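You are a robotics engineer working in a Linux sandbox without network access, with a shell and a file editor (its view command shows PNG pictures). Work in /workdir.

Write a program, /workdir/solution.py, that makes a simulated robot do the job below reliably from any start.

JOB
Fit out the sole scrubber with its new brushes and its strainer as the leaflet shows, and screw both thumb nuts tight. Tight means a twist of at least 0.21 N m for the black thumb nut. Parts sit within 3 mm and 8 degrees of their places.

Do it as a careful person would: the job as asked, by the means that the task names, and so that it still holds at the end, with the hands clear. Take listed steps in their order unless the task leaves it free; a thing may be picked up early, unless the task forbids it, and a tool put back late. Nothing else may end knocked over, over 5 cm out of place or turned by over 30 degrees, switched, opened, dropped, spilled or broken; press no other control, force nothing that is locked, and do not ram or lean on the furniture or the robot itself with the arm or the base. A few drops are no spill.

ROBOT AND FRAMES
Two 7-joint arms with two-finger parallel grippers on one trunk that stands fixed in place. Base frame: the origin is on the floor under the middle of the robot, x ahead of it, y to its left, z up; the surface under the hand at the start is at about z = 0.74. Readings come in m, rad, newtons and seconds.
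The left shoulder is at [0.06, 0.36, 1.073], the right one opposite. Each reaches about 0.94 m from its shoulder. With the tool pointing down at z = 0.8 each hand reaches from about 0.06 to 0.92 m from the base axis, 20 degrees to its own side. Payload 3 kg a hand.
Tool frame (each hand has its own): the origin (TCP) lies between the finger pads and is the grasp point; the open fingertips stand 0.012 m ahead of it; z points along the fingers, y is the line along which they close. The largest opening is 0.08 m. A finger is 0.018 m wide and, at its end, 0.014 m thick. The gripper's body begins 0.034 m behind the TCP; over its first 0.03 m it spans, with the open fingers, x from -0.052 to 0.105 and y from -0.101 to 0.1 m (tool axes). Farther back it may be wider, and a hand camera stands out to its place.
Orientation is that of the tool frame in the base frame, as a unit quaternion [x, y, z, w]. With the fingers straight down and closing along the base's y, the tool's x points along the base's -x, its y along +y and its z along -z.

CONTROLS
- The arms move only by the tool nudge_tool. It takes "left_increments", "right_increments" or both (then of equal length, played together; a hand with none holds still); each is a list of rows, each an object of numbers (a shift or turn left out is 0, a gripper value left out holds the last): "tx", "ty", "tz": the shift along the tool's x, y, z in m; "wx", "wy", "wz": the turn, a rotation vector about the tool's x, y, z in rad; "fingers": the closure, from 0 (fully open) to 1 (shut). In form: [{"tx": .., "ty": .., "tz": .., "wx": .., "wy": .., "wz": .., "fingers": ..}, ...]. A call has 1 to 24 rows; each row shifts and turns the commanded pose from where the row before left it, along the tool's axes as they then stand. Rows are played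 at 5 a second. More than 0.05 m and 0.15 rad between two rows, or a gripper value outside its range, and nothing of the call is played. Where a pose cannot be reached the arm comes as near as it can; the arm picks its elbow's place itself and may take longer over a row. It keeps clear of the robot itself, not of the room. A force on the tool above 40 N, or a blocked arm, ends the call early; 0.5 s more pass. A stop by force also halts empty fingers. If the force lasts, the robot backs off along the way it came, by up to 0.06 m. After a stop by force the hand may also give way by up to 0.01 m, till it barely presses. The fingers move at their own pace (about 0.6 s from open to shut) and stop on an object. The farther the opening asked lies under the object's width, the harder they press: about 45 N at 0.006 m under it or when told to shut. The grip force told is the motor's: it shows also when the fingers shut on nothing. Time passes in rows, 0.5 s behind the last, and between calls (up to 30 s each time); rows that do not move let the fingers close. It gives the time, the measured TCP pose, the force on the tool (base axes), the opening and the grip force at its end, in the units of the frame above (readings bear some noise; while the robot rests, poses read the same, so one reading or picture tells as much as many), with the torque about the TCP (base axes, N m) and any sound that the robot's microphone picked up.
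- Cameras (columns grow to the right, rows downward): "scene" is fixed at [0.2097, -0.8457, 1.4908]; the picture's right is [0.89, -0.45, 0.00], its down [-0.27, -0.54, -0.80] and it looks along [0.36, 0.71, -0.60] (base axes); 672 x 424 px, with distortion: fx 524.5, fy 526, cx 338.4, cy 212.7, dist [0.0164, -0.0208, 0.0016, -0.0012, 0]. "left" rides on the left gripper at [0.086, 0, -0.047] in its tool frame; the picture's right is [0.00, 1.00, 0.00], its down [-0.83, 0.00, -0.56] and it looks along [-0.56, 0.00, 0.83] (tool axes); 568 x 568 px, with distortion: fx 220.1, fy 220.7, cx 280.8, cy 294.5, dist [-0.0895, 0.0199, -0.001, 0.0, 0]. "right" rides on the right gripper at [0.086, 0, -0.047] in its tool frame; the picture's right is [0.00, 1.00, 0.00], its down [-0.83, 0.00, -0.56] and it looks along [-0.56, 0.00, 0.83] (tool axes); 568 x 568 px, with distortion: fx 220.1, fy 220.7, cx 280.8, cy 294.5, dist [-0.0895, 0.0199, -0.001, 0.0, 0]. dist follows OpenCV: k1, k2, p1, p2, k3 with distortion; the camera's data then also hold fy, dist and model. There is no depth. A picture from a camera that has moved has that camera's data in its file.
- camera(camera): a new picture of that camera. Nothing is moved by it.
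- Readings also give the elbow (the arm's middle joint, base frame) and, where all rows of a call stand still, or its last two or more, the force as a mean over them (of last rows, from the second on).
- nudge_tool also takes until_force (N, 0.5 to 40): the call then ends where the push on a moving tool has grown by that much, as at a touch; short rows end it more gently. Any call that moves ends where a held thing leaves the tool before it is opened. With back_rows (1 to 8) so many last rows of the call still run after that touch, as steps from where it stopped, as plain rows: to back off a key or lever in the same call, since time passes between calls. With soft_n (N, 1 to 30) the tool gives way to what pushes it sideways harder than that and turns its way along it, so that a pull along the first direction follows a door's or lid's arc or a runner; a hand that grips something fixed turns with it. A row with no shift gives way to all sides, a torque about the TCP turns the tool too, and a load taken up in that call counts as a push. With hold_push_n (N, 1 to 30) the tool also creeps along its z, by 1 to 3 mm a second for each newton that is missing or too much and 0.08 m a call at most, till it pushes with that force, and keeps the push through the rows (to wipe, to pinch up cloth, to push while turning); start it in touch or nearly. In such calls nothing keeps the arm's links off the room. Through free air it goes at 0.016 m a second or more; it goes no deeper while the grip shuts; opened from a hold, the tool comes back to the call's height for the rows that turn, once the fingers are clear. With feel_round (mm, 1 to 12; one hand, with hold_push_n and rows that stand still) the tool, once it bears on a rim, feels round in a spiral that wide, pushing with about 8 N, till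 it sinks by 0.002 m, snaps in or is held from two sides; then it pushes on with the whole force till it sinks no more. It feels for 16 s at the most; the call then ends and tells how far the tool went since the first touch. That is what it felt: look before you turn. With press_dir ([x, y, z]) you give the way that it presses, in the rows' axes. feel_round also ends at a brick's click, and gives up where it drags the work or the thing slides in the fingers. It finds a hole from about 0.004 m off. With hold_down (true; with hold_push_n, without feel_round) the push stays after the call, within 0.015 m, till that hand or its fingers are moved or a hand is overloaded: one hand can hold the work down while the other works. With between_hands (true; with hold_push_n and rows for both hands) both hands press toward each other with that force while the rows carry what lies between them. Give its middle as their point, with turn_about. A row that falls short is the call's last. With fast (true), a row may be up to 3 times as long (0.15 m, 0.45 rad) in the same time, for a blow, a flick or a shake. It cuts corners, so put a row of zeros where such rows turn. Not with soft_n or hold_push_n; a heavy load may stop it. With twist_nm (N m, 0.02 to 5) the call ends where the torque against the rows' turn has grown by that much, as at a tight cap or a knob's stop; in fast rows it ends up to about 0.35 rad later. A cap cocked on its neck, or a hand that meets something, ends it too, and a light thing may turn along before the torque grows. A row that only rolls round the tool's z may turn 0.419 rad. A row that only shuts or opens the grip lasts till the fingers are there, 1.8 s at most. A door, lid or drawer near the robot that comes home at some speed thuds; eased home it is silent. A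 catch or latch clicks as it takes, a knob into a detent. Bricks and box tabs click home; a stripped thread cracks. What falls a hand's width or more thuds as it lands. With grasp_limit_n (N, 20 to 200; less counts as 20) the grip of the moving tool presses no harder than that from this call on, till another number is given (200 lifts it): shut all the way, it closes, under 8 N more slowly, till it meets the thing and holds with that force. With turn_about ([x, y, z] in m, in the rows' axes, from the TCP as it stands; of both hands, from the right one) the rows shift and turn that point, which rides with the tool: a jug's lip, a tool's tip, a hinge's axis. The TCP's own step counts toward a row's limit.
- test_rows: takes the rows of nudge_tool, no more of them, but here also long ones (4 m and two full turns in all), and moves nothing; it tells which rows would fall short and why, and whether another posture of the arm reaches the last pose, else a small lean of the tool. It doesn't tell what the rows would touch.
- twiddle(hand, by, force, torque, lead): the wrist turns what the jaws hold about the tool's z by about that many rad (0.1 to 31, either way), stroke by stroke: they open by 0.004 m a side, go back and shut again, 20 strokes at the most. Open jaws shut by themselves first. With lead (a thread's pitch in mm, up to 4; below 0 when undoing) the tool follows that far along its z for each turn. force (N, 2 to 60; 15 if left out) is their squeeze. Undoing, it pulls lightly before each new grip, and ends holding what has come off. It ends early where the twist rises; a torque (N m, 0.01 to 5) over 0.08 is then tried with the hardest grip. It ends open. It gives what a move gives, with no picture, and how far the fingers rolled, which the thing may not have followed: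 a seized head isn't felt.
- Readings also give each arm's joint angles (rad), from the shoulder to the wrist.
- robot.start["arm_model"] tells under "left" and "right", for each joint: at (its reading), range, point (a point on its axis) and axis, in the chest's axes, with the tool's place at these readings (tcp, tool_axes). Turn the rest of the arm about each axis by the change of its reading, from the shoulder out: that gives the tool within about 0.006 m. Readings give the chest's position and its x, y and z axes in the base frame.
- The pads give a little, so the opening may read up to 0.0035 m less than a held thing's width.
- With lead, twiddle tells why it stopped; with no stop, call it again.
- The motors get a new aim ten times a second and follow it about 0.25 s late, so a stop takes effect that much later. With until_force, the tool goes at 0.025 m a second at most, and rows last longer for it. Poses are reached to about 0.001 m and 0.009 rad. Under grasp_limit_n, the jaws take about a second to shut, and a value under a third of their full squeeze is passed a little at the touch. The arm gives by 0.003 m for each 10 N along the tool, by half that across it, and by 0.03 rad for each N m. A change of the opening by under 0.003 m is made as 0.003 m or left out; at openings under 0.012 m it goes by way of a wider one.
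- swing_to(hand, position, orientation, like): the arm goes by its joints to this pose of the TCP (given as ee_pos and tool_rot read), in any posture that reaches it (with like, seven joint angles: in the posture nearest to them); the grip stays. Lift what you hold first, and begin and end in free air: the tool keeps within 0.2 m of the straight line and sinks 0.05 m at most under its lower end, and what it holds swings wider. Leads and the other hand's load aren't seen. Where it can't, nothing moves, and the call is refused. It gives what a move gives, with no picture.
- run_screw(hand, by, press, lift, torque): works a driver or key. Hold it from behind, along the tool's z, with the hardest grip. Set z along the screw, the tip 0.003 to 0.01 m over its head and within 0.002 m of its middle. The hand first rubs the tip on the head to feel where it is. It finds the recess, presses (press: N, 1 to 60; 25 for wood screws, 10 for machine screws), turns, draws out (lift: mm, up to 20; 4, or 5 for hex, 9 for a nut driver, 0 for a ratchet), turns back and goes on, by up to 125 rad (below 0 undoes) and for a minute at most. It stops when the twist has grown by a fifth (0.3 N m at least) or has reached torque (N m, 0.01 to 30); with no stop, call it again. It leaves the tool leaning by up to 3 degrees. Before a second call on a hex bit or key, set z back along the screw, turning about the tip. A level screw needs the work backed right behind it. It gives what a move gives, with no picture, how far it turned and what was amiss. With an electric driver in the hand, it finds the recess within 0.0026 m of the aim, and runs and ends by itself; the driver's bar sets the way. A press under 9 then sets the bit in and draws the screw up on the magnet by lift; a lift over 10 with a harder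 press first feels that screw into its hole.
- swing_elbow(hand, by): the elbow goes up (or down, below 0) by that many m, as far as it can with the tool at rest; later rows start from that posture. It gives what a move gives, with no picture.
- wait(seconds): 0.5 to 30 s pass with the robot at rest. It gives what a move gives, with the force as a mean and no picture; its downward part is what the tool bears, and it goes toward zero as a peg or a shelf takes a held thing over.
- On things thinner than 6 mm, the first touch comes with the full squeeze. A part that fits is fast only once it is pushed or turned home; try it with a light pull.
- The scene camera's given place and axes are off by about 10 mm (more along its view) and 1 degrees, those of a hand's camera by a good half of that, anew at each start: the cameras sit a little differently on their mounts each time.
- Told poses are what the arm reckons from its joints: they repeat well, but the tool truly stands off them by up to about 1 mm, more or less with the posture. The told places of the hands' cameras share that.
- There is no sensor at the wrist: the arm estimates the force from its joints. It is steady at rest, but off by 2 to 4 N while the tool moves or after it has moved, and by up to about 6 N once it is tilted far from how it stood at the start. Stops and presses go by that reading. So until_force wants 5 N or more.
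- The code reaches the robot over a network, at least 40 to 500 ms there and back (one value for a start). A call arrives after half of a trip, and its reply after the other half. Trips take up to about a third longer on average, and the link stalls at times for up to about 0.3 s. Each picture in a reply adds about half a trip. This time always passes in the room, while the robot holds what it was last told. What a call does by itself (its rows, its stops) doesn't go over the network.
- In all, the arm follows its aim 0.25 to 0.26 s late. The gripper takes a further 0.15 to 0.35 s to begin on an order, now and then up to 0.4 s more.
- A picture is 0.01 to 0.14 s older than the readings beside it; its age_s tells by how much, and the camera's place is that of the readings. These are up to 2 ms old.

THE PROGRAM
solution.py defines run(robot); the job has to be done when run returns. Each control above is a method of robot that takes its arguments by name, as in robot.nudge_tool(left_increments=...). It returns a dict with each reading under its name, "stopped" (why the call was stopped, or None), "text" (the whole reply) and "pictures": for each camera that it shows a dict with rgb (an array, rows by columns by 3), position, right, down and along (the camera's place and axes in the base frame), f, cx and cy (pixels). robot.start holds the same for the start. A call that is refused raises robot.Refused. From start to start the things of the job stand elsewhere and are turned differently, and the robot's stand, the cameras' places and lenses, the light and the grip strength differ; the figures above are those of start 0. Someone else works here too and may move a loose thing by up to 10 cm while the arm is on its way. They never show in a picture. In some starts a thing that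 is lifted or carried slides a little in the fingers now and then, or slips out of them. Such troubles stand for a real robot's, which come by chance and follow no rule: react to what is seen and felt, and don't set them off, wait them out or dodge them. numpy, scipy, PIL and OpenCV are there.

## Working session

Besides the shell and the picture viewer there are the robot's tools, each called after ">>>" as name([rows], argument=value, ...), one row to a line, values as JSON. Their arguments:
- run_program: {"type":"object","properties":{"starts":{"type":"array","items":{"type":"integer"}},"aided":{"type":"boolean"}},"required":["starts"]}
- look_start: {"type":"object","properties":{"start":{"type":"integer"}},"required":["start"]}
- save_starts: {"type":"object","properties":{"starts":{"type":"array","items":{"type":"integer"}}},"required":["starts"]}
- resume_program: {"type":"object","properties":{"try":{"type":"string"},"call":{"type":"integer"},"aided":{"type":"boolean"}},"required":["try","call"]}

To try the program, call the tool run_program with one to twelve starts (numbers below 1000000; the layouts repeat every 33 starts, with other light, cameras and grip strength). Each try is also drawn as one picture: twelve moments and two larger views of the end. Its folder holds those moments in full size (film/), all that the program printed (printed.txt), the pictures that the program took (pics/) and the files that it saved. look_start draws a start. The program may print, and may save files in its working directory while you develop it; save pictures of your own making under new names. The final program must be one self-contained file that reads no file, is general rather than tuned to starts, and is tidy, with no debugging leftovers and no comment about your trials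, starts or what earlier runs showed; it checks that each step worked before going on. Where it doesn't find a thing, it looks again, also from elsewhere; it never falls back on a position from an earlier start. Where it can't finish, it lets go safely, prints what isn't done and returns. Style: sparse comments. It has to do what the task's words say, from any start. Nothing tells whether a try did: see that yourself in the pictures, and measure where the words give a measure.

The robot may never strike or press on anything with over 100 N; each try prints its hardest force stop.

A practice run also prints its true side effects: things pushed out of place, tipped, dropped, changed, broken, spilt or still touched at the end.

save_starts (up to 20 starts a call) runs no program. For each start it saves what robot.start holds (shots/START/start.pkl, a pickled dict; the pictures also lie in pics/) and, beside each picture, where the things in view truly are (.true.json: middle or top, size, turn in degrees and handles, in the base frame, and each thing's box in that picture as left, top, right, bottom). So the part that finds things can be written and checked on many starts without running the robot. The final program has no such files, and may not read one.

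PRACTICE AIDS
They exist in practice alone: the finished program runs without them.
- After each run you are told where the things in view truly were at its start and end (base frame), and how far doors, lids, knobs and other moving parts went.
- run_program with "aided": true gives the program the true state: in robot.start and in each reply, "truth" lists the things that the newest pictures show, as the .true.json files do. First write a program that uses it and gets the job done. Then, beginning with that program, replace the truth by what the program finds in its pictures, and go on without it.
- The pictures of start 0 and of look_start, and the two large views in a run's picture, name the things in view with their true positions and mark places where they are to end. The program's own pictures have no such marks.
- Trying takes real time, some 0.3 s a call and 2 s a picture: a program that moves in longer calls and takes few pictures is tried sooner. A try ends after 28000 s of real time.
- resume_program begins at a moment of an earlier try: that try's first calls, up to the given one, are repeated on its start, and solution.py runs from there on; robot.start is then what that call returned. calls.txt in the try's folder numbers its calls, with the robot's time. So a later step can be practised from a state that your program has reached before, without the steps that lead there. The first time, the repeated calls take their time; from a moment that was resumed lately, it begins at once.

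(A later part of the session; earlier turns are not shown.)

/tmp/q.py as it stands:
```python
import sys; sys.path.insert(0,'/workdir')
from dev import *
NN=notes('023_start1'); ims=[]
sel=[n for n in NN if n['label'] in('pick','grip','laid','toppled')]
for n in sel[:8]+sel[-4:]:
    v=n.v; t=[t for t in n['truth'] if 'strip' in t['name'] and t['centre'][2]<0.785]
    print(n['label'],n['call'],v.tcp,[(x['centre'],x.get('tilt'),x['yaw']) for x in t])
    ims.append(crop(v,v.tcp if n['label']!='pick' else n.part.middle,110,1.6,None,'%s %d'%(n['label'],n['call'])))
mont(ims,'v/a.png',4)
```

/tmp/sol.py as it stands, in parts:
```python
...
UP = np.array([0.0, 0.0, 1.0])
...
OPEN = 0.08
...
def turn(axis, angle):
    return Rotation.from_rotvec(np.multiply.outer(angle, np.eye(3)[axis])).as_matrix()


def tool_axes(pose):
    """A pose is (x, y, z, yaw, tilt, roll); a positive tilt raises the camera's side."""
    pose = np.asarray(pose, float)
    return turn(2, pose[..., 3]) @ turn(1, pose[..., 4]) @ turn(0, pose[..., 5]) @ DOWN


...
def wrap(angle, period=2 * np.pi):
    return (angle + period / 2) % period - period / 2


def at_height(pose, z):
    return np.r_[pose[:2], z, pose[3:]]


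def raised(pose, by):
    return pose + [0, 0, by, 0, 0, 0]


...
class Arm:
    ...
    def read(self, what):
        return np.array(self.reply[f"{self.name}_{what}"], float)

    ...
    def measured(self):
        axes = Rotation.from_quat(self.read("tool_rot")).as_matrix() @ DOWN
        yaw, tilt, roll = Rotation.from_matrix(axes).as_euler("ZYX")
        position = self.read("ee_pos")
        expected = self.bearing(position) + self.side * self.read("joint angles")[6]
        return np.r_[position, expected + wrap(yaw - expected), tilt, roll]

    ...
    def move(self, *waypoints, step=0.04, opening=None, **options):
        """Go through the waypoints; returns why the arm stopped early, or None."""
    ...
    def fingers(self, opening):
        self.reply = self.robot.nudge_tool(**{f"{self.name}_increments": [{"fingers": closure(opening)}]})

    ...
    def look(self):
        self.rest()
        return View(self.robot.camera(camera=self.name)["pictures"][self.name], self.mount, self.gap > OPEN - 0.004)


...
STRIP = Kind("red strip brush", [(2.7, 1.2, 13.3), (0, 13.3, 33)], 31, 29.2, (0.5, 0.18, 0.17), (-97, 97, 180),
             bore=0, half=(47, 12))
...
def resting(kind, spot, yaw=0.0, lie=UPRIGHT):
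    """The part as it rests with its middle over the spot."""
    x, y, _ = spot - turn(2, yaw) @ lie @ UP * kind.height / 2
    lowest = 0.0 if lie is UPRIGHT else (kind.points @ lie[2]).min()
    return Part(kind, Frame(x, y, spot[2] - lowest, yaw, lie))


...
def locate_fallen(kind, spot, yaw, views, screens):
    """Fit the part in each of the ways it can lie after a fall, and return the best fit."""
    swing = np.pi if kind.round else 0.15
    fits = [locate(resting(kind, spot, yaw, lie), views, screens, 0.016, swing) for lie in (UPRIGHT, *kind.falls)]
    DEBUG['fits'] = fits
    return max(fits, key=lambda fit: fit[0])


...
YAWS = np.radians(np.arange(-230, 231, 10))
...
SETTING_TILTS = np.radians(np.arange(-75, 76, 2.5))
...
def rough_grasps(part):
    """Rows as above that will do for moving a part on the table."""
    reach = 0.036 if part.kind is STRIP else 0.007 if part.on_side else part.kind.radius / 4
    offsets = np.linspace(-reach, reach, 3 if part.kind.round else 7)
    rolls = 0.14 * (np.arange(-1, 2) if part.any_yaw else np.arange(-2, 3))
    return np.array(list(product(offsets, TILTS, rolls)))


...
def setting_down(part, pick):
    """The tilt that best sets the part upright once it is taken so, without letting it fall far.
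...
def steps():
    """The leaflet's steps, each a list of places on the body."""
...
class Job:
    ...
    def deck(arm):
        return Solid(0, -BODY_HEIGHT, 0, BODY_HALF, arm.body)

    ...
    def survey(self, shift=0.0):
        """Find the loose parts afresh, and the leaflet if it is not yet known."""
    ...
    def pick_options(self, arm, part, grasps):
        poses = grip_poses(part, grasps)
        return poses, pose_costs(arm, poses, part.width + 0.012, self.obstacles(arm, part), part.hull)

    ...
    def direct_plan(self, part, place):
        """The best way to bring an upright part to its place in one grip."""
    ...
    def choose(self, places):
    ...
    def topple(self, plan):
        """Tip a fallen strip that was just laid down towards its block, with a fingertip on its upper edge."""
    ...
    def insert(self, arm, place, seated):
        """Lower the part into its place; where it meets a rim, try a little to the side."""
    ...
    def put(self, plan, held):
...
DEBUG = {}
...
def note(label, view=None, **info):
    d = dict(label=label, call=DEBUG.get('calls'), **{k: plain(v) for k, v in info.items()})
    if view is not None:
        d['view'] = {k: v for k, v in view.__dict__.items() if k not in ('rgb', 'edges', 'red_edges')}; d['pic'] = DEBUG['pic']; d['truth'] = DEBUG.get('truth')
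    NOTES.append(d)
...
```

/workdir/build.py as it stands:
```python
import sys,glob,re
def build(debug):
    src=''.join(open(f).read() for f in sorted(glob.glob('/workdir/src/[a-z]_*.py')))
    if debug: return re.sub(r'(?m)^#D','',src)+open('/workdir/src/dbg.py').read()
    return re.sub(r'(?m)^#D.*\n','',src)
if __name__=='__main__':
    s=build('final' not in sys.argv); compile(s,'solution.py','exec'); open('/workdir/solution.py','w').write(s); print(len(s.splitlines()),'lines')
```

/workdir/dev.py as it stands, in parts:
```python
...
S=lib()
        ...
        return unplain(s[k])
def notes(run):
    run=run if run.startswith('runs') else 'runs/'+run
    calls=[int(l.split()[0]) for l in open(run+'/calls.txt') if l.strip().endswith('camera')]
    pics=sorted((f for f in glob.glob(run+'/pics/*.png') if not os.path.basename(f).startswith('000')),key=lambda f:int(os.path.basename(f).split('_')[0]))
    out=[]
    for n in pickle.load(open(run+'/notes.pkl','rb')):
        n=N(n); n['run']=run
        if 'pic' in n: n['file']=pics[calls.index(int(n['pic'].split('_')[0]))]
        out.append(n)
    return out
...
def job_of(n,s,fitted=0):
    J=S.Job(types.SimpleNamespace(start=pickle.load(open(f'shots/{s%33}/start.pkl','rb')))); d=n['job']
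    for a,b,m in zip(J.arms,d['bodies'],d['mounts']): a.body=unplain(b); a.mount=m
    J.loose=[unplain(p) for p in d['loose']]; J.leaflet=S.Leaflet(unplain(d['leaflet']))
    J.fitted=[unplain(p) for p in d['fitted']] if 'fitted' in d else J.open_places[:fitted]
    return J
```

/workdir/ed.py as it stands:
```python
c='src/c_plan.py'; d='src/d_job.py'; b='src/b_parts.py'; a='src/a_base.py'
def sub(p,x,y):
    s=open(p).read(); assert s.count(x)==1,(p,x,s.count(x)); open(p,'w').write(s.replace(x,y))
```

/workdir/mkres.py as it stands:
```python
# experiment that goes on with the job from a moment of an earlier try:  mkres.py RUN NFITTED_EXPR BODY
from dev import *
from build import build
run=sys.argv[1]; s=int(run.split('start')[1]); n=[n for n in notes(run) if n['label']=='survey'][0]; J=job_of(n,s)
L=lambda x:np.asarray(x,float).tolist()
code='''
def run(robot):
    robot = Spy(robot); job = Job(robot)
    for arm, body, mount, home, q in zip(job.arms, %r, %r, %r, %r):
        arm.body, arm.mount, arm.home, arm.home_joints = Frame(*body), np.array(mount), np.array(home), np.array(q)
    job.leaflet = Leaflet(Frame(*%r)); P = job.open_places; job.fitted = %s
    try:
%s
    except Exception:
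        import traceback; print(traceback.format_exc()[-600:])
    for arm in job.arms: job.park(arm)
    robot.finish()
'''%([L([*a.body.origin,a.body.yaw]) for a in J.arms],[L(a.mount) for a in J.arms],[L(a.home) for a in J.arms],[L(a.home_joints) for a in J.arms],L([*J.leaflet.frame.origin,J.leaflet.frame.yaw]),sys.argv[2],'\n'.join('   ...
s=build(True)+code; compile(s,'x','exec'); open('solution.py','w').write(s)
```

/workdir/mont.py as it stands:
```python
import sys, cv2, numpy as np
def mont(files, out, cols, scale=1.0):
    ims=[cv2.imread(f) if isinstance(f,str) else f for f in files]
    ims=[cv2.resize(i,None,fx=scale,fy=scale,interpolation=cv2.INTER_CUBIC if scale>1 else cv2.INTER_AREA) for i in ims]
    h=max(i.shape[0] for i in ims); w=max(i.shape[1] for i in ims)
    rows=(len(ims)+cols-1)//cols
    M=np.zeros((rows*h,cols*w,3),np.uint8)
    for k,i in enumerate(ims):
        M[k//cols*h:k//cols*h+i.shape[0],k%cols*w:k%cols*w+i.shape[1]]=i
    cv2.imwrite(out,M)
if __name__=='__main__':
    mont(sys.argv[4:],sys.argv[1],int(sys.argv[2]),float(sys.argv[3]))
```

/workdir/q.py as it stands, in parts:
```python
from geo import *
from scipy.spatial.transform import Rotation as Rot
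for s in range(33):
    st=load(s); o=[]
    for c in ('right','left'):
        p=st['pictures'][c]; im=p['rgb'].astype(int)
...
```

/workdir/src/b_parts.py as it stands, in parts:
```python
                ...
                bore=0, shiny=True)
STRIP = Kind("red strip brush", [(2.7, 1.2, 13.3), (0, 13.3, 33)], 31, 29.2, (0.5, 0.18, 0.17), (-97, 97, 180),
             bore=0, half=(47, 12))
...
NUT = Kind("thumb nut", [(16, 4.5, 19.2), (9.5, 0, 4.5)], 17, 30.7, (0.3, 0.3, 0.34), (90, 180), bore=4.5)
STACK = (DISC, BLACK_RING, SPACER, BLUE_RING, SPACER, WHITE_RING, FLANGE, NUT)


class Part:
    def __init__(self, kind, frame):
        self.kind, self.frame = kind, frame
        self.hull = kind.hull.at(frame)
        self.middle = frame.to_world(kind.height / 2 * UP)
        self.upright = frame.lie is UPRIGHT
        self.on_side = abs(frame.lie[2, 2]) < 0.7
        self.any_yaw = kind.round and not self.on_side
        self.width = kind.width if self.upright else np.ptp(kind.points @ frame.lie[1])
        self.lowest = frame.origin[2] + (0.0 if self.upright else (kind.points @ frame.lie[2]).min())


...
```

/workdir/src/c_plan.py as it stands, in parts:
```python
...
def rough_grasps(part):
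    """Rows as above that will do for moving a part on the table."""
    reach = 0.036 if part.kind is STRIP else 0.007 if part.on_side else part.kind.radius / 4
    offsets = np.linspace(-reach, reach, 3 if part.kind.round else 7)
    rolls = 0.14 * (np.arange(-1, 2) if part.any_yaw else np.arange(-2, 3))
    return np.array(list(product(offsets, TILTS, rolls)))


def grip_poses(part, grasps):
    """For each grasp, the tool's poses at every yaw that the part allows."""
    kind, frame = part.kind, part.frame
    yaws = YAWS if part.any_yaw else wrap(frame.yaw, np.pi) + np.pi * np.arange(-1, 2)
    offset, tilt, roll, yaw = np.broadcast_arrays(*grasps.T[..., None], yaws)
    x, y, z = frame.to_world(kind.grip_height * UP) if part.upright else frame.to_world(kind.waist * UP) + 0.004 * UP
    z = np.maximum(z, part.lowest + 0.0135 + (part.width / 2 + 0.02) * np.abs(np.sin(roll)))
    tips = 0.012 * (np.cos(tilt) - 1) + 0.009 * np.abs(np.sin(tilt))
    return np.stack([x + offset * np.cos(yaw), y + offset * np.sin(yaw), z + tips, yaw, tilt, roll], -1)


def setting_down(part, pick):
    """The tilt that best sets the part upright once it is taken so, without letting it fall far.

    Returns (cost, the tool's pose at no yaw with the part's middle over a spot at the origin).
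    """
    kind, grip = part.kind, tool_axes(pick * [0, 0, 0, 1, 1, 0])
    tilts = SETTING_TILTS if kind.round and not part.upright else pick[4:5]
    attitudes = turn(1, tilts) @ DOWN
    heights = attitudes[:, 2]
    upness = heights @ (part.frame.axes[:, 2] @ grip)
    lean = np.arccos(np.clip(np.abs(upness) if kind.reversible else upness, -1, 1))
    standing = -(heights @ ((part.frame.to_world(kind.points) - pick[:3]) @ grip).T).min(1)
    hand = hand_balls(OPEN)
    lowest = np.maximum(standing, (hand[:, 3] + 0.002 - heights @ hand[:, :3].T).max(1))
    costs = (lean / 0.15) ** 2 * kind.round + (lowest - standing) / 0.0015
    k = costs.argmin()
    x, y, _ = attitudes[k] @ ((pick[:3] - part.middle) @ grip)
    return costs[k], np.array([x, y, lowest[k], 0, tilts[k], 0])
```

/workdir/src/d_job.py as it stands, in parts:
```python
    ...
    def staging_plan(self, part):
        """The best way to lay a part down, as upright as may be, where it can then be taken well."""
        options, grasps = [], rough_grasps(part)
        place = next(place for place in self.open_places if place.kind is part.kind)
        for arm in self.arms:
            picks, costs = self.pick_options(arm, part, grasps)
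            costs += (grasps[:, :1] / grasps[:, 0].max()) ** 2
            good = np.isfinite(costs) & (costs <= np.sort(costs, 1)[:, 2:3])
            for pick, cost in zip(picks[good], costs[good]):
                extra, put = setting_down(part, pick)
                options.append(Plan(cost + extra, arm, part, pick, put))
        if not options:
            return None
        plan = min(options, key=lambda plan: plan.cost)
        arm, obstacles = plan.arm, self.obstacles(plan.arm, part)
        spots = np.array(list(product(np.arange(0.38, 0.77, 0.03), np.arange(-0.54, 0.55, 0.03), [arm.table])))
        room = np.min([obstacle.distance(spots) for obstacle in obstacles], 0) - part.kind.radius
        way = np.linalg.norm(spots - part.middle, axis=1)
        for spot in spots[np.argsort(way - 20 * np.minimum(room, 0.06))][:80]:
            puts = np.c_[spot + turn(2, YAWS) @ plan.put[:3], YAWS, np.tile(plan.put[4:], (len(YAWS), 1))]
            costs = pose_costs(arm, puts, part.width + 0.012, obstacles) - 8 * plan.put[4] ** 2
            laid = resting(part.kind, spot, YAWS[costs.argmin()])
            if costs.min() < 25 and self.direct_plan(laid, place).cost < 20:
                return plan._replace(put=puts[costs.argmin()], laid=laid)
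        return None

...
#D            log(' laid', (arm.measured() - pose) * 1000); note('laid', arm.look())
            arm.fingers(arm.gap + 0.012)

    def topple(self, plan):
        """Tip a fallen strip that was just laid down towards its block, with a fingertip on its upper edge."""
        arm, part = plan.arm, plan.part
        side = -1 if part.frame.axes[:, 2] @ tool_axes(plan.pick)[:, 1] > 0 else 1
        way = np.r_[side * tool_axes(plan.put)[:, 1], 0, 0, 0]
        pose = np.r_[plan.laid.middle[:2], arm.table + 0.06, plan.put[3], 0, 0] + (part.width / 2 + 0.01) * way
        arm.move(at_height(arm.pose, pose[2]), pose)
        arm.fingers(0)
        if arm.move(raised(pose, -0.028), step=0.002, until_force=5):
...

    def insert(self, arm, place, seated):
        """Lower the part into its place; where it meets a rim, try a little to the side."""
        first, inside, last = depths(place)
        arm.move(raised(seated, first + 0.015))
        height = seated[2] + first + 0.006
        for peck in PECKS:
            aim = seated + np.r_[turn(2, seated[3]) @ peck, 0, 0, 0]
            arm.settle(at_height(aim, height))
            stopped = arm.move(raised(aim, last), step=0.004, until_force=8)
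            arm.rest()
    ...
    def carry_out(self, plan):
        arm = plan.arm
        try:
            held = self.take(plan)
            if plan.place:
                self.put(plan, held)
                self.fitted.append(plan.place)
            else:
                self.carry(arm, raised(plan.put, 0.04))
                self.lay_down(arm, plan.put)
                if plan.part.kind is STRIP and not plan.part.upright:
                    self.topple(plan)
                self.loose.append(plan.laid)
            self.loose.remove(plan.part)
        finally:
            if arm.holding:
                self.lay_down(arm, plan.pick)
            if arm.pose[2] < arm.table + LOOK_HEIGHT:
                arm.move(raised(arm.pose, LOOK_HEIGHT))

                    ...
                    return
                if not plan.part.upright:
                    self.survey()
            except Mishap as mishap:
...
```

View /workdir/v/a.png

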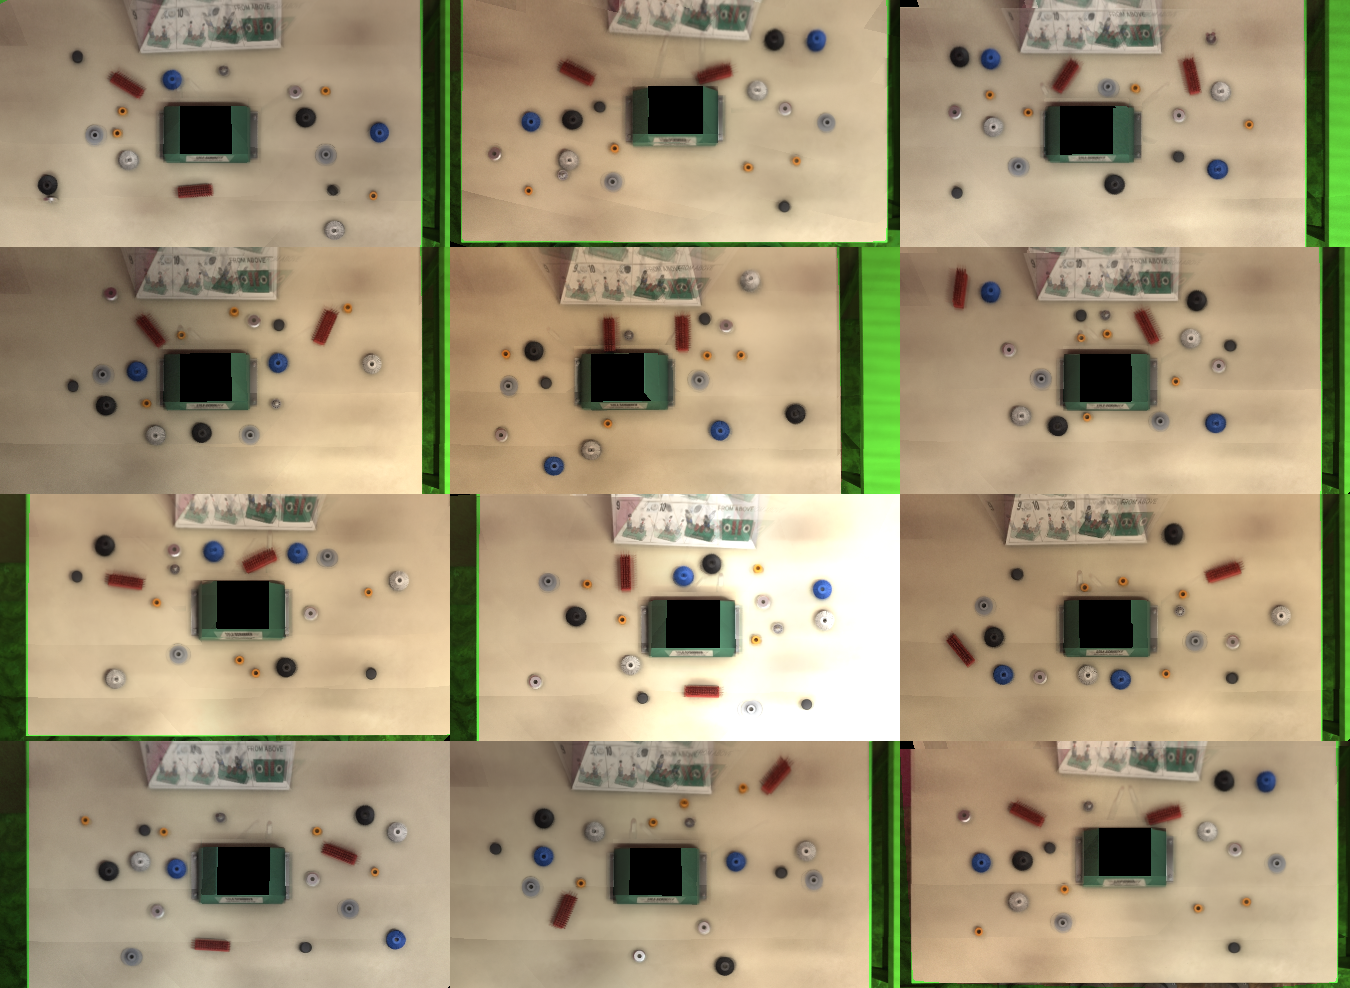

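```bash
cd /workdir && ls runs/023_start1/pics | grep png | head -8; sed -n '145,156p' runs/023_start1/calls.txt; python - <<'EOF'
s=open('dev.py').read()
s=s.replace("""        if 'pic' in n: n['file']=pics[calls.index(int(n['pic'].split('_')[0]))]""","""        if 'pic' in n: n['file']=pics[len(pics)-len(calls)+calls.index(off+int(n['pic'].split('_')[0]))]""")
s=s.replace("def notes(run):","def notes(run,off=0):")
open('dev.py','w').write(s)
EOF
sed -i "s/notes('023_start1')/notes('023_start1',147)/" /tmp/q.py; python /tmp/q.py
```

```text
181_left.png
184_left.png
187_left.png
191_left.png
194_left.png
197_left.png
201_left.png
205_right.png
145 272.0 s nudge_tool
146 273.4 s wait
147 273.8 s camera
148 277.8 s nudge_tool
149 279.2 s wait
150 279.6 s camera
151 282.1 s nudge_tool
152 283.6 s wait
153 284.0 s camera
154 286.5 s nudge_tool
155 287.9 s wait
156 288.4 s camera
pick 47 [0.703 0.067 0.865] [([0.669, 0.074, 0.755], 94, 73.0)]
grip 52 [0.702 0.068 0.767] [([0.668, 0.074, 0.755], 90, -110.0)]
laid 58 [0.474 0.295 0.77 ] [([0.44, 0.303, 0.757], 103, 78.0)]
toppled 65 [0.45  0.365 0.766] [([0.437, 0.292, 0.755], 94, 78.0)]
pick 113 [0.436 0.295 0.858] [([0.437, 0.292, 0.755], 94, 78.0)]
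grip 118 [0.437 0.296 0.758] [([0.437, 0.295, 0.755], 92, 79.0)]
laid 123 [0.409 0.301 0.759] [([0.41, 0.3, 0.755], 90, 140.0)]
pick 179 [0.41  0.297 0.858] [([0.41, 0.297, 0.755], 94, 90.0)]
pick 627 [0.407 0.307 0.858] [([0.408, 0.305, 0.755], 94, 112.0)]
grip 632 [0.408 0.306 0.758] [([0.408, 0.306, 0.755], 92, 111.0)]
laid 638 [0.381 0.3   0.76 ] [([0.381, 0.3, 0.756], 91, 116.0)]
toppled 645 [0.359 0.359 0.753] [([0.381, 0.297, 0.755], 94, 110.0)]
```

View /workdir/v/a.png

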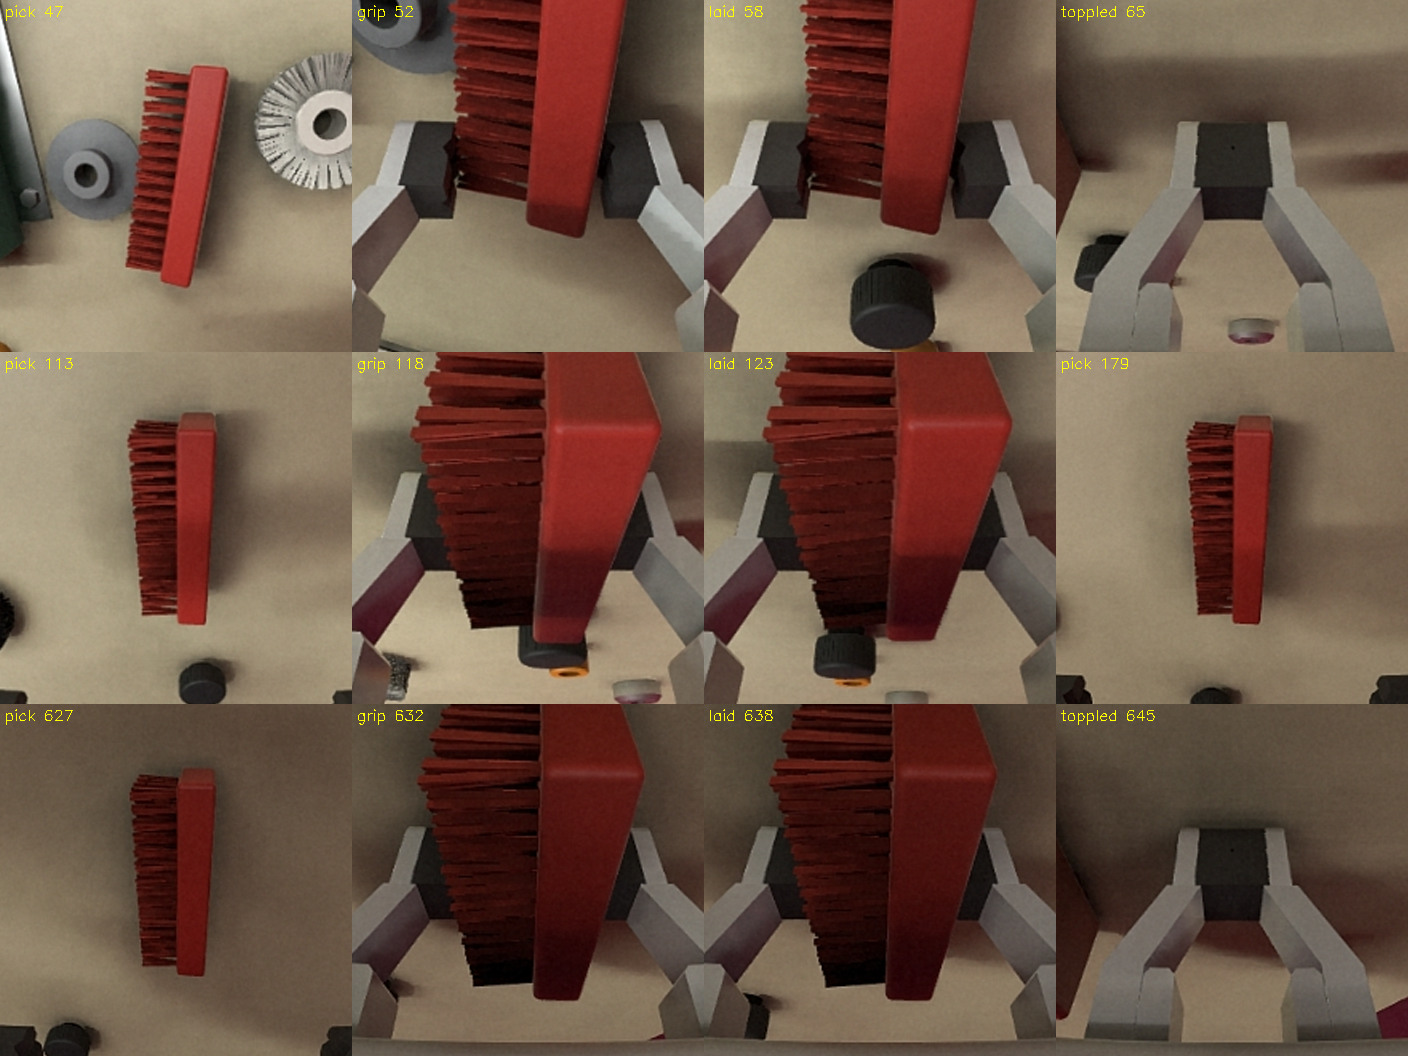

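```bash
cd /workdir && cat > /tmp/body.txt <<'EOF'
arm = job.arms[0]; arm.fingers(0.05); spot = np.array([0.437, 0.292, arm.table]); yaw = -0.2
def see():
    global DEBUG
    arm.move(at_height(arm.pose, arm.table + 0.12), opening=OPEN); arm.move(np.r_[spot + 0.12 * UP, yaw, 0, 0])
    v = arm.look(); t = [t for t in DEBUG['truth'] if 'strip' in t['name'] and t['centre'][2] < 0.785][0]
    y = wrap(np.radians(t['yaw'] - 90), np.pi)
    s, p = locate_fallen(STRIP, np.r_[t['centre'][:2], arm.table], y if t.get('tilt', 0) != 90 else yaw, [v], [job.deck(arm)])
    print('   now', t['centre'], t.get('tilt'), t['yaw'], 'seen %.2f' % s, p.middle, np.degrees(np.arccos(p.frame.lie[2, 2])).round()); return p
for off, push in ((0.006, 5), (0.006, 5), (0.003, 5), (0.003, 5), (0.0, 5), (0.0, 5), (-0.003, 5), (-0.003, 5), (0.003, 3), (0.003, 3), (0.003, 8), (0.003, 8)):
    p = see(); spot, yaw = np.r_[p.middle[:2], arm.table], p.frame.yaw
    y = turn(2, yaw)[:, 1]; side = (-1 if p.frame.axes[:, 2] @ y > 0 else 1) if p.on_side else (1 if spot[1] < 0.33 else -1)
    way = np.r_[side * y, 0, 0, 0]
    pose = np.r_[spot + 0.06 * UP, yaw, 0, 0] + (p.width / 2 + off) * way
    arm.move(pose, opening=0); arm.fingers(0)
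    st = arm.move(raised(pose, -0.028), step=0.002, until_force=5); z0 = arm.pose[2]
    if st: arm.move(arm.pose + 0.036 * way, step=0.002, hold_push_n=push)
    print(off, push, 'width %.1f' % (p.width * 1000), bool(st), 'z %.1f > %.1f' % ((z0 - arm.table) * 1000, (arm.pose[2] - arm.table) * 1000)); note('toppled', arm.look())
see()
EOF
python mkres.py 016_start1 "[P[0],P[2]]" "$(sed ':a;N;$!ba;s/\n/\\n/g' /tmp/body.txt)"; sed -n '203,208p' runs/023_start1/calls.txt
```

```text
203 386.0 s nudge_tool
204 387.4 s wait
205 387.8 s camera
206 389.9 s nudge_tool
207 392.0 s nudge_tool
208 393.7 s nudge_tool
```

>>> resume_program(try="023_start1", call=205, aided=true)

```text
start 1: the program ran to its end; ended at 623 s after 126 calls; force stops 0; side effects: none; picture: runs/024_start1/film.png
truly, at the start (base frame, m): splash disc middle [0.684, 0.032, 0.747], turned 176.0 degrees; black brush ring middle [0.473, 0.153, 0.75], turned 92.0 degrees; orange spacer middle [0.785, -0.076, 0.747], turned 8.0 degrees; blue brush ring middle [0.512, 0.029, 0.75], turned -40.0 degrees; orange spacer middle [0.631, 0.284, 0.747], turned -126.0 degrees; white brush ring middle [0.658, 0.133, 0.75], turned 54.0 degrees; clamp flange middle [0.773, 0.328, 0.746], turned 12.0 degrees; red strip brush middle [0.792, 0.03, 0.757], turned -165.0 degrees; splash disc middle [0.467, -0.078, 0.747], turned 175.0 degrees; black brush ring middle [0.44, -0.474, 0.75], turned 145.0 degrees; orange spacer middle [0.743, -0.169, 0.747], turned -65.0 degrees; blue brush ring middle [0.594, -0.399, 0.75], turned 143.0 degrees; orange spacer middle [0.806, -0.184, 0.747], turned -96.0 degrees; white brush ring middle [0.665, -0.538, 0.75], turned -52.0 degrees; clamp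 flange middle [0.772, -0.464, 0.746], turned 1.0 degrees; red strip brush middle [0.703, -0.377, 0.757], turned 125.0 degrees
truly, at the end (base frame, m): splash disc middle [0.661, 0.028, 0.747], turned -172.0 degrees; black brush ring middle [0.473, 0.153, 0.75], turned 92.0 degrees; orange spacer middle [0.785, -0.076, 0.747], turned 8.0 degrees; blue brush ring middle [0.512, 0.029, 0.75], turned -40.0 degrees; orange spacer middle [0.631, 0.284, 0.747], turned -126.0 degrees; white brush ring middle [0.655, 0.142, 0.75], turned 48.0 degrees; clamp flange middle [0.773, 0.328, 0.746], turned 12.0 degrees; red strip brush middle [0.433, 0.288, 0.755], turned 78.0 degrees; splash disc middle [0.467, -0.078, 0.747], turned 175.0 degrees; black brush ring middle [0.44, -0.474, 0.75], turned 145.0 degrees; orange spacer middle [0.743, -0.169, 0.747], turned -65.0 degrees; blue brush ring middle [0.594, -0.399, 0.75], turned 143.0 degrees; orange spacer middle [0.806, -0.184, 0.747], turned -96.0 degrees; white brush ring middle [0.665, -0.538, 0.75], turned -52.0 degrees; clamp flange middle [0.772, -0.464, 0.746], turned 1.0 degrees; red strip brush middle [0.636, -0.175, 0.796], turned 89.0 degrees
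   now [0.44, 0.303, 0.755] 94 78.0 seen 0.48 [0.437 0.304 0.754] 97.0
0.006 5 width 34.8 True z 40.6 > 27.4
   now [0.441, 0.305, 0.755] 94 78.0 seen 0.37 [0.436 0.306 0.754] 97.0
0.006 5 width 34.8 True z 40.4 > 25.7
   now [0.442, 0.309, 0.755] 94 78.0 seen 0.38 [0.437 0.31  0.754] 97.0
0.003 5 width 34.8 True z 41.0 > 40.9
   now [0.434, 0.274, 0.755] 94 77.0 seen 0.48 [0.434 0.275 0.754] 97.0
0.003 5 width 34.8 True z 42.3 > 28.6
   now [0.431, 0.264, 0.755] 94 77.0 seen 0.53 [0.432 0.266 0.754] 97.0
0.0 5 width 34.8 True z 42.4 > 36.5
   now [0.43, 0.26, 0.755] 94 77.0 seen 0.43 [0.43  0.262 0.754] 97.0
0.0 5 width 34.8 True z 42.2 > 32.6
   now [0.427, 0.256, 0.755] 94 77.0 seen 0.45 [0.428 0.258 0.754] 97.0
-0.003 5 width 34.8 True z 42.4 > 42.4
   now [0.433, 0.287, 0.755] 94 78.0 seen 0.52 [0.433 0.289 0.754] 97.0
-0.003 5 width 34.8 True z 42.7 > 42.6
   now [0.439, 0.318, 0.755] 94 77.0 seen 0.54 [0.439 0.32  0.754] 97.0
0.003 3 width 34.8 True z 42.3 > 34.6
   now [0.441, 0.322, 0.755] 94 77.0 seen 0.36 [0.433 0.323 0.754] 97.0
0.003 3 width 34.8 True z 41.0 > 33.8
   now [0.439, 0.316, 0.755] 94 78.0 seen 0.51 [0.439 0.318 0.754] 97.0
0.003 8 width 34.8 True z 42.2 > 24.1
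   now [0.435, 0.302, 0.755] 94 78.0 seen 0.52 [0.435 0.304 0.754] 97.0
0.003 8 width 34.8 True z 42.4 > 26.8
   now [0.433, 0.288, 0.755] 94 78.0 seen 0.51 [0.433 0.29  0.754] 97.0
```

```bash
cd /workdir && cat > /tmp/body.txt <<'EOF'
arm = job.arms[0]; arm.fingers(0.05); spot = np.array([0.437, 0.292, arm.table]); yaw = -0.21
def true():
    arm.robot.camera(camera='left'); t = [t for t in DEBUG['truth'] if 'strip' in t['name'] and t['centre'][2] < 0.785]
    return (np.array(t[0]['centre']), t[0].get('tilt', 0)) if t else (np.zeros(3), -1)
for off, push in ((0.006, 5), (0.003, 5), (0.0, 5), (0.003, 2), (0.003, 10)):
    arm.move(at_height(arm.pose, arm.table + 0.12), opening=OPEN); arm.move(np.r_[spot + 0.12 * UP, yaw, 0, 0]); c0, tilt = true(); print('==', off, push, c0, tilt)
    if tilt < 50: break
    spot = np.r_[c0[:2], arm.table]; y = turn(2, yaw)[:, 1]; way = np.r_[y, 0, 0, 0]
    pose = np.r_[spot + 0.06 * UP, yaw, 0, 0] + (0.0165 + off) * way
    arm.move(pose, opening=0); arm.fingers(0)
    st = arm.move(raised(pose, -0.028), step=0.002, until_force=5)
    for k in range(8):
        c, tilt = true(); m = arm.measured()
        print('  finger %.1f %.1f strip %.1f %.1f tilt %d' % ((m[:3] - spot) @ y * 1000, (m[2] - spot[2]) * 1000 - 12, (c - spot) @ y * 1000, (c - spot)[2] * 1000, tilt), arm.read('contact_force'))
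        arm.pose = m; arm.move(arm.pose + 0.005 * way, step=0.002, hold_push_n=push)
EOF
python mkres.py 016_start1 "[P[0],P[2]]" "$(sed ':a;N;$!ba;s/\n/\\n/g' /tmp/body.txt)"
```

```text
(no output)
```

>>> resume_program(try="023_start1", call=205, aided=true)

```text
start 1: the program ran to its end; ended at 541 s after 115 calls; force stops 0; side effects: none; picture: runs/025_start1/film.png
truly, at the start (base frame, m): splash disc middle [0.684, 0.032, 0.747], turned 176.0 degrees; black brush ring middle [0.473, 0.153, 0.75], turned 92.0 degrees; orange spacer middle [0.785, -0.076, 0.747], turned 8.0 degrees; blue brush ring middle [0.512, 0.029, 0.75], turned -40.0 degrees; orange spacer middle [0.631, 0.284, 0.747], turned -126.0 degrees; white brush ring middle [0.658, 0.133, 0.75], turned 54.0 degrees; clamp flange middle [0.773, 0.328, 0.746], turned 12.0 degrees; red strip brush middle [0.792, 0.03, 0.757], turned -165.0 degrees; splash disc middle [0.467, -0.078, 0.747], turned 175.0 degrees; black brush ring middle [0.44, -0.474, 0.75], turned 145.0 degrees; orange spacer middle [0.743, -0.169, 0.747], turned -65.0 degrees; blue brush ring middle [0.594, -0.399, 0.75], turned 143.0 degrees; orange spacer middle [0.806, -0.184, 0.747], turned -96.0 degrees; white brush ring middle [0.665, -0.538, 0.75], turned -52.0 degrees; clamp flange middle [0.772, -0.464, 0.746], turned 1.0 degrees; red strip brush middle [0.703, -0.377, 0.757], turned 125.0 degrees
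truly, at the end (base frame, m): splash disc middle [0.661, 0.028, 0.747], turned -172.0 degrees; black brush ring middle [0.473, 0.153, 0.75], turned 92.0 degrees; orange spacer middle [0.785, -0.076, 0.747], turned 8.0 degrees; blue brush ring middle [0.512, 0.029, 0.75], turned -40.0 degrees; orange spacer middle [0.631, 0.284, 0.747], turned -126.0 degrees; white brush ring middle [0.655, 0.142, 0.75], turned 48.0 degrees; clamp flange middle [0.773, 0.328, 0.746], turned 12.0 degrees; red strip brush middle [0.441, 0.304, 0.755], turned 77.0 degrees; splash disc middle [0.467, -0.078, 0.747], turned 175.0 degrees; black brush ring middle [0.44, -0.474, 0.75], turned 145.0 degrees; orange spacer middle [0.743, -0.169, 0.747], turned -65.0 degrees; blue brush ring middle [0.594, -0.399, 0.75], turned 143.0 degrees; orange spacer middle [0.806, -0.184, 0.747], turned -96.0 degrees; white brush ring middle [0.665, -0.538, 0.75], turned -52.0 degrees; clamp flange middle [0.772, -0.464, 0.746], turned 1.0 degrees; red strip brush middle [0.636, -0.175, 0.796], turned 89.0 degrees
23.2 30.5 strip -2.0 15.2 tilt 90 [-0.1  0.   1.1]
  finger 27.5 30.5 strip 0.2 17.2 tilt 83 [ 0.2 -0.8  6.3]
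  finger 32.6 30.1 strip 3.1 19.2 tilt 73 [0.8 0.3 3.8]
  finger 38.5 28.4 strip -11.2 15.2 tilt 94 [ 0.2 -1.3 -0.2]
  finger 43.2 23.0 strip -11.2 15.2 tilt 94 [-1.5  0.8  0.7]
  finger 48.3 18.7 strip -11.2 15.2 tilt 94 [-0.5  0.1  1.7]
  finger 53.4 16.4 strip -11.2 15.2 tilt 94 [-0.7  0.3  1.3]
  finger 58.6 12.9 strip -11.2 15.2 tilt 94 [-0.3 -0.6  0.8]
== 0.003 5 [0.438 0.292 0.755] 94
  finger 19.5 30.3 strip -2.0 15.2 tilt 90 [ 0.  -0.1  0.5]
  finger 24.0 30.8 strip 1.0 16.2 tilt 84 [-0.5  0.1  3.9]
  finger 28.9 31.1 strip 4.1 19.2 tilt 74 [0.1 0.1 5.3]
  finger 35.3 30.1 strip 8.0 20.2 tilt 63 [-1.  -0.8  4. ]
  finger 39.7 28.4 strip -6.1 15.2 tilt 94 [0.  0.5 0.8]
  finger 44.8 23.2 strip -6.1 15.2 tilt 94 [-0.7  1.3  0.3]
  finger 49.6 18.0 strip -6.1 15.2 tilt 94 [ 0.5 -1.1  0.7]
  finger 54.6 15.1 strip -6.1 15.2 tilt 94 [ 0.8 -0.2  0.5]
== 0.0 5 [0.437 0.286 0.755] 94
  finger 17.3 30.5 strip -1.0 15.2 tilt 90 [0.4 1.2 1.8]
  finger 21.2 30.2 strip 2.2 15.2 tilt 90 [ 0.3 -0.8  6.4]
  finger 26.0 30.5 strip 7.3 15.2 tilt 90 [-2.4 -2.8  6.7]
  finger 32.2 30.3 strip 13.3 15.2 tilt 90 [ 0.5 -1.4  3.7]
  finger 37.2 30.2 strip 18.4 15.2 tilt 90 [-0.6 -2.   3.3]
  finger 41.8 30.5 strip 22.6 15.2 tilt 90 [-0.5 -3.   6.8]
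  finger 47.6 30.3 strip 28.6 15.2 tilt 90 [-1.9 -2.1  3.8]
  finger 52.5 30.4 strip 33.7 15.2 tilt 90 [ 0.3 -1.8  3.8]
== 0.003 2 [0.445 0.323 0.755] 94
  finger 19.6 30.4 strip -2.0 15.2 tilt 90 [-0.3  1.7  1.6]
  finger 25.1 30.3 strip 0.2 15.2 tilt 90 [-0.4  0.3  0.6]
  finger 29.9 30.5 strip 2.4 17.2 tilt 81 [ 0.  -0.7  2.7]
  finger 35.5 29.4 strip -1.7 15.2 tilt 94 [-0.6  0.1  0. ]
  finger 40.2 27.2 strip -1.7 15.2 tilt 94 [0.2 0.3 0.1]
  finger 45.3 25.9 strip -1.7 15.2 tilt 94 [-0.8 -0.4  0.6]
  finger 49.8 24.7 strip -1.7 15.2 tilt 94 [-0.2 -0.4 -0.2]
  finger 55.9 22.0 strip -1.7 15.2 tilt 94 [-0.6  0.4 -0.1]
== 0.003 10 [0.446 0.321 0.755] 94
  finger 19.7 30.3 strip -1.2 15.2 tilt 90 [0.3 0.3 0.8]
  finger 24.5 30.6 strip 1.0 17.2 tilt 83 [-2.8 -2.2 14.2]
  finger 30.0 31.1 strip 4.1 19.2 tilt 73 [-1.7 -0.7 11. ]
  finger 35.7 30.2 strip 8.2 20.2 tilt 62 [-1.6  1.7  7.4]
  finger 39.7 25.7 strip -17.7 15.2 tilt 94 [-0.8  1.   0.2]
  finger 45.0 16.2 strip -17.7 15.2 tilt 94 [-0.4  0.   0. ]
  finger 50.6 7.2 strip -17.7 15.2 tilt 94 [0.2 0.8 2.8]
  finger 55.5 2.4 strip -17.7 15.2 tilt 94 [-1.3 -0.4  0.9]
```

```bash
cd /workdir && cat > /tmp/p.py <<'EOF'
from ed import *
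s=open(d).read(); i=s.index('    def topple('); j=s.index('    def insert('); open(d,'w').write(s[:i]+s[j:])
sub(d,'''                if plan.part.kind is STRIP and not plan.part.upright:
                    self.topple(plan)
''','')
sub(d,'arm.fingers(arm.gap + 0.012)','arm.fingers(arm.gap + 0.016)')
sub(d,'''            laid = resting(part.kind, spot, YAWS[costs.argmin()])
            if costs.min() < 25 and self.direct_plan(laid, place).cost < 20:
                return plan._replace(put=puts[costs.argmin()], laid=laid)
''','''            put = puts[costs.argmin()]
            laid = resting(part.kind, spot, put[3])
            if costs.min() < 25 and self.direct_plan(laid, place).cost < 20:
                if part.needs_upending:
                    x, y, _ = tool_axes(put) @ (part.frame.axes[:, 2] @ tool_axes(plan.pick))
                    laid = resting(part.kind, spot, np.arctan2(y, x), ON_END)
                return plan._replace(put=put, laid=laid)
''')
sub(d,'''                if not plan.part.upright:
                    self.survey()''','''                if not plan.part.upright and not plan.part.needs_upending:
                    self.survey()''')
sub(b,'(-97, 97, 180)','(-94, 94, 180)')
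sub(b,'''STACK = (''','''ON_END = turn(1, np.radians(94))
STACK = (''')
sub(b,'''        self.any_yaw = kind.round and not self.on_side
''','''        self.any_yaw = kind.round and not self.on_side
        self.needs_upending = kind is STRIP and not self.upright and frame.lie is not ON_END
''')
sub(b,'''class Part:
''','''class Part:
    """A part where it lies. A fallen strip is righted in two grips, by way of standing on its end."""

''')
sub(c,'''    reach = 0.036 if part.kind is STRIP else 0.007 if part.on_side else part.kind.radius / 4
    offsets = np.linspace(-reach, reach, 3 if part.kind.round else 7)
''','''    if part.kind is STRIP and part.frame.lie is not ON_END:
        offsets = np.linspace(-0.036, 0.036, 7)
    else:
        offsets = np.linspace(-1, 1, 3) * (0.007 if part.on_side else part.kind.radius / 4)
''')
sub(c,'''    z = np.maximum(z, part.lowest + 0.0135 + (part.width / 2 + 0.02) * np.abs(np.sin(roll)))
''','''    z = np.maximum(z + 0.02 * (frame.lie is ON_END),
                   part.lowest + 0.0135 + (part.width / 2 + 0.02) * np.abs(np.sin(roll)))
''')
sub(c,"tilts = SETTING_TILTS if kind.round and not part.upright else pick[4:5]","tilts = pick[4:5] if part.upright else SETTING_TILTS")
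sub(c,'''    upness = heights @ (part.frame.axes[:, 2] @ grip)
    lean = np.arccos(np.clip(np.abs(upness) if kind.reversible else upness, -1, 1))
''','''    upness = heights @ (part.frame.axes[:, 0 if part.needs_upending else 2] @ grip)
    lean = np.arccos(np.clip(np.abs(upness) if kind.reversible or part.needs_upending else upness, -1, 1))
''')
sub(c,"(lean / 0.15) ** 2 * kind.round +","(lean / 0.15) ** 2 +")
EOF
python /tmp/p.py
cat > /tmp/q.py <<'EOF'
import sys; sys.path.insert(0,'/workdir')
from dev import *
import time
NN=[n for n in notes('023_start1',147) if n['label']=='survey']
for n in NN[:3]:
    J=job_of(n,1); P=[p for pl in S.steps() for p in pl]; J.fitted=[P[0],P[2]]
    for k in range(3):
        t=time.time()
        try: p=J.choose([P[1]])
        except S.Mishap as m: print(m); break
        print(p.part.kind.name,p.arm.name,'%.1f'%p.cost,p.pick[:3],np.degrees(p.pick[3:]),p.put[:3],np.degrees(p.put[3:]),'place' if p.place else '','%.0fs'%(time.time()-t))
        if p.place: break
        J.loose.remove(p.part); J.loose.append(p.laid)
    print()
EOF
python /tmp/q.py
```

```text
red strip brush left 7.8 [0.703 0.066 0.766] [-16.123  17.5   -16.043] [0.429 0.296 0.826] [ 20.  -72.5   0. ]  1s
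red strip brush right 6.1 [0.445 0.295 0.816] [132.359 -30.      0.   ] [0.385 0.309 0.766] [160.  60.   0.]  0s
red strip brush right 12.8 [0.444 0.288 0.773] [-20.  10.   0.] [ 0.672 -0.125  0.81 ] [ 0.011 10.     0.   ] place 0s

the hands cannot get at it

the hands cannot get at it
```

```bash
cd /workdir && cat > /tmp/q.py <<'EOF'
import sys; sys.path.insert(0,'/workdir')
from dev import *
import time
NN=[n for n in notes('023_start1',147) if n['label']=='survey']
n=NN[1]
J=job_of(n,1); P=[p for pl in S.steps() for p in pl]; J.fitted=[P[0],P[2]]
part=[p for p in J.loose if p.kind is S.STRIP][0]; grasps=S.rough_grasps(part); o=[]
for arm in J.arms:
    picks,costs=J.pick_options(arm,part,grasps)
    costs += (grasps[:, :1] / grasps[:, 0].max()) ** 2
    good = np.isfinite(costs) & (costs <= np.sort(costs, 1)[:, 2:3])
    for pick,cost in zip(picks[good],costs[good]):
        e,put=S.setting_down(part,pick); o.append((cost+e,cost,arm.name,pick,put))
o.sort(key=lambda x:x[0])
for x in o[:12]: print('%.1f %.1f'%x[:2],x[2],x[3][:3],np.degrees(x[3][3:]),x[4][:3],np.degrees(x[4][4]))
EOF
python /tmp/q.py
```

```text
0.5 0.4 left [0.437 0.294 0.76 ] [-12.868 -12.5     0.   ] [0.006 0.    0.05 ] 75.0
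0.6 0.6 left [0.437 0.294 0.76 ] [-12.868 -15.      0.   ] [0.006 0.    0.05 ] 75.0
0.6 0.5 left [0.425 0.297 0.76 ] [-12.868 -12.5     0.   ] [0.005 0.    0.062] 75.0
0.6 0.3 left [0.437 0.294 0.759] [-12.868 -10.      0.   ] [0.005 0.    0.051] 75.0
0.6 0.6 right [0.437 0.294 0.76 ] [-12.868 -12.5     0.   ] [0.006 0.    0.05 ] 75.0
0.7 0.7 left [0.425 0.297 0.76 ] [-12.868 -15.      0.   ] [0.006 0.    0.062] 75.0
0.7 0.4 left [0.425 0.297 0.759] [-12.868 -10.      0.   ] [0.004 0.    0.063] 75.0
0.7 0.7 right [0.437 0.294 0.76 ] [-12.868 -15.      0.   ] [0.006 0.    0.05 ] 75.0
0.8 0.7 right [0.425 0.297 0.76 ] [-12.868 -12.5     0.   ] [0.005 0.    0.062] 75.0
0.8 0.4 right [0.437 0.294 0.759] [-12.868 -10.      0.   ] [0.005 0.    0.051] 75.0
0.8 0.8 left [0.437 0.294 0.76 ] [-12.868 -17.5     0.   ] [0.006 0.    0.05 ] 72.5
0.8 0.8 right [0.425 0.297 0.76 ] [-12.868 -15.      0.   ] [0.006 0.    0.062] 75.0
```

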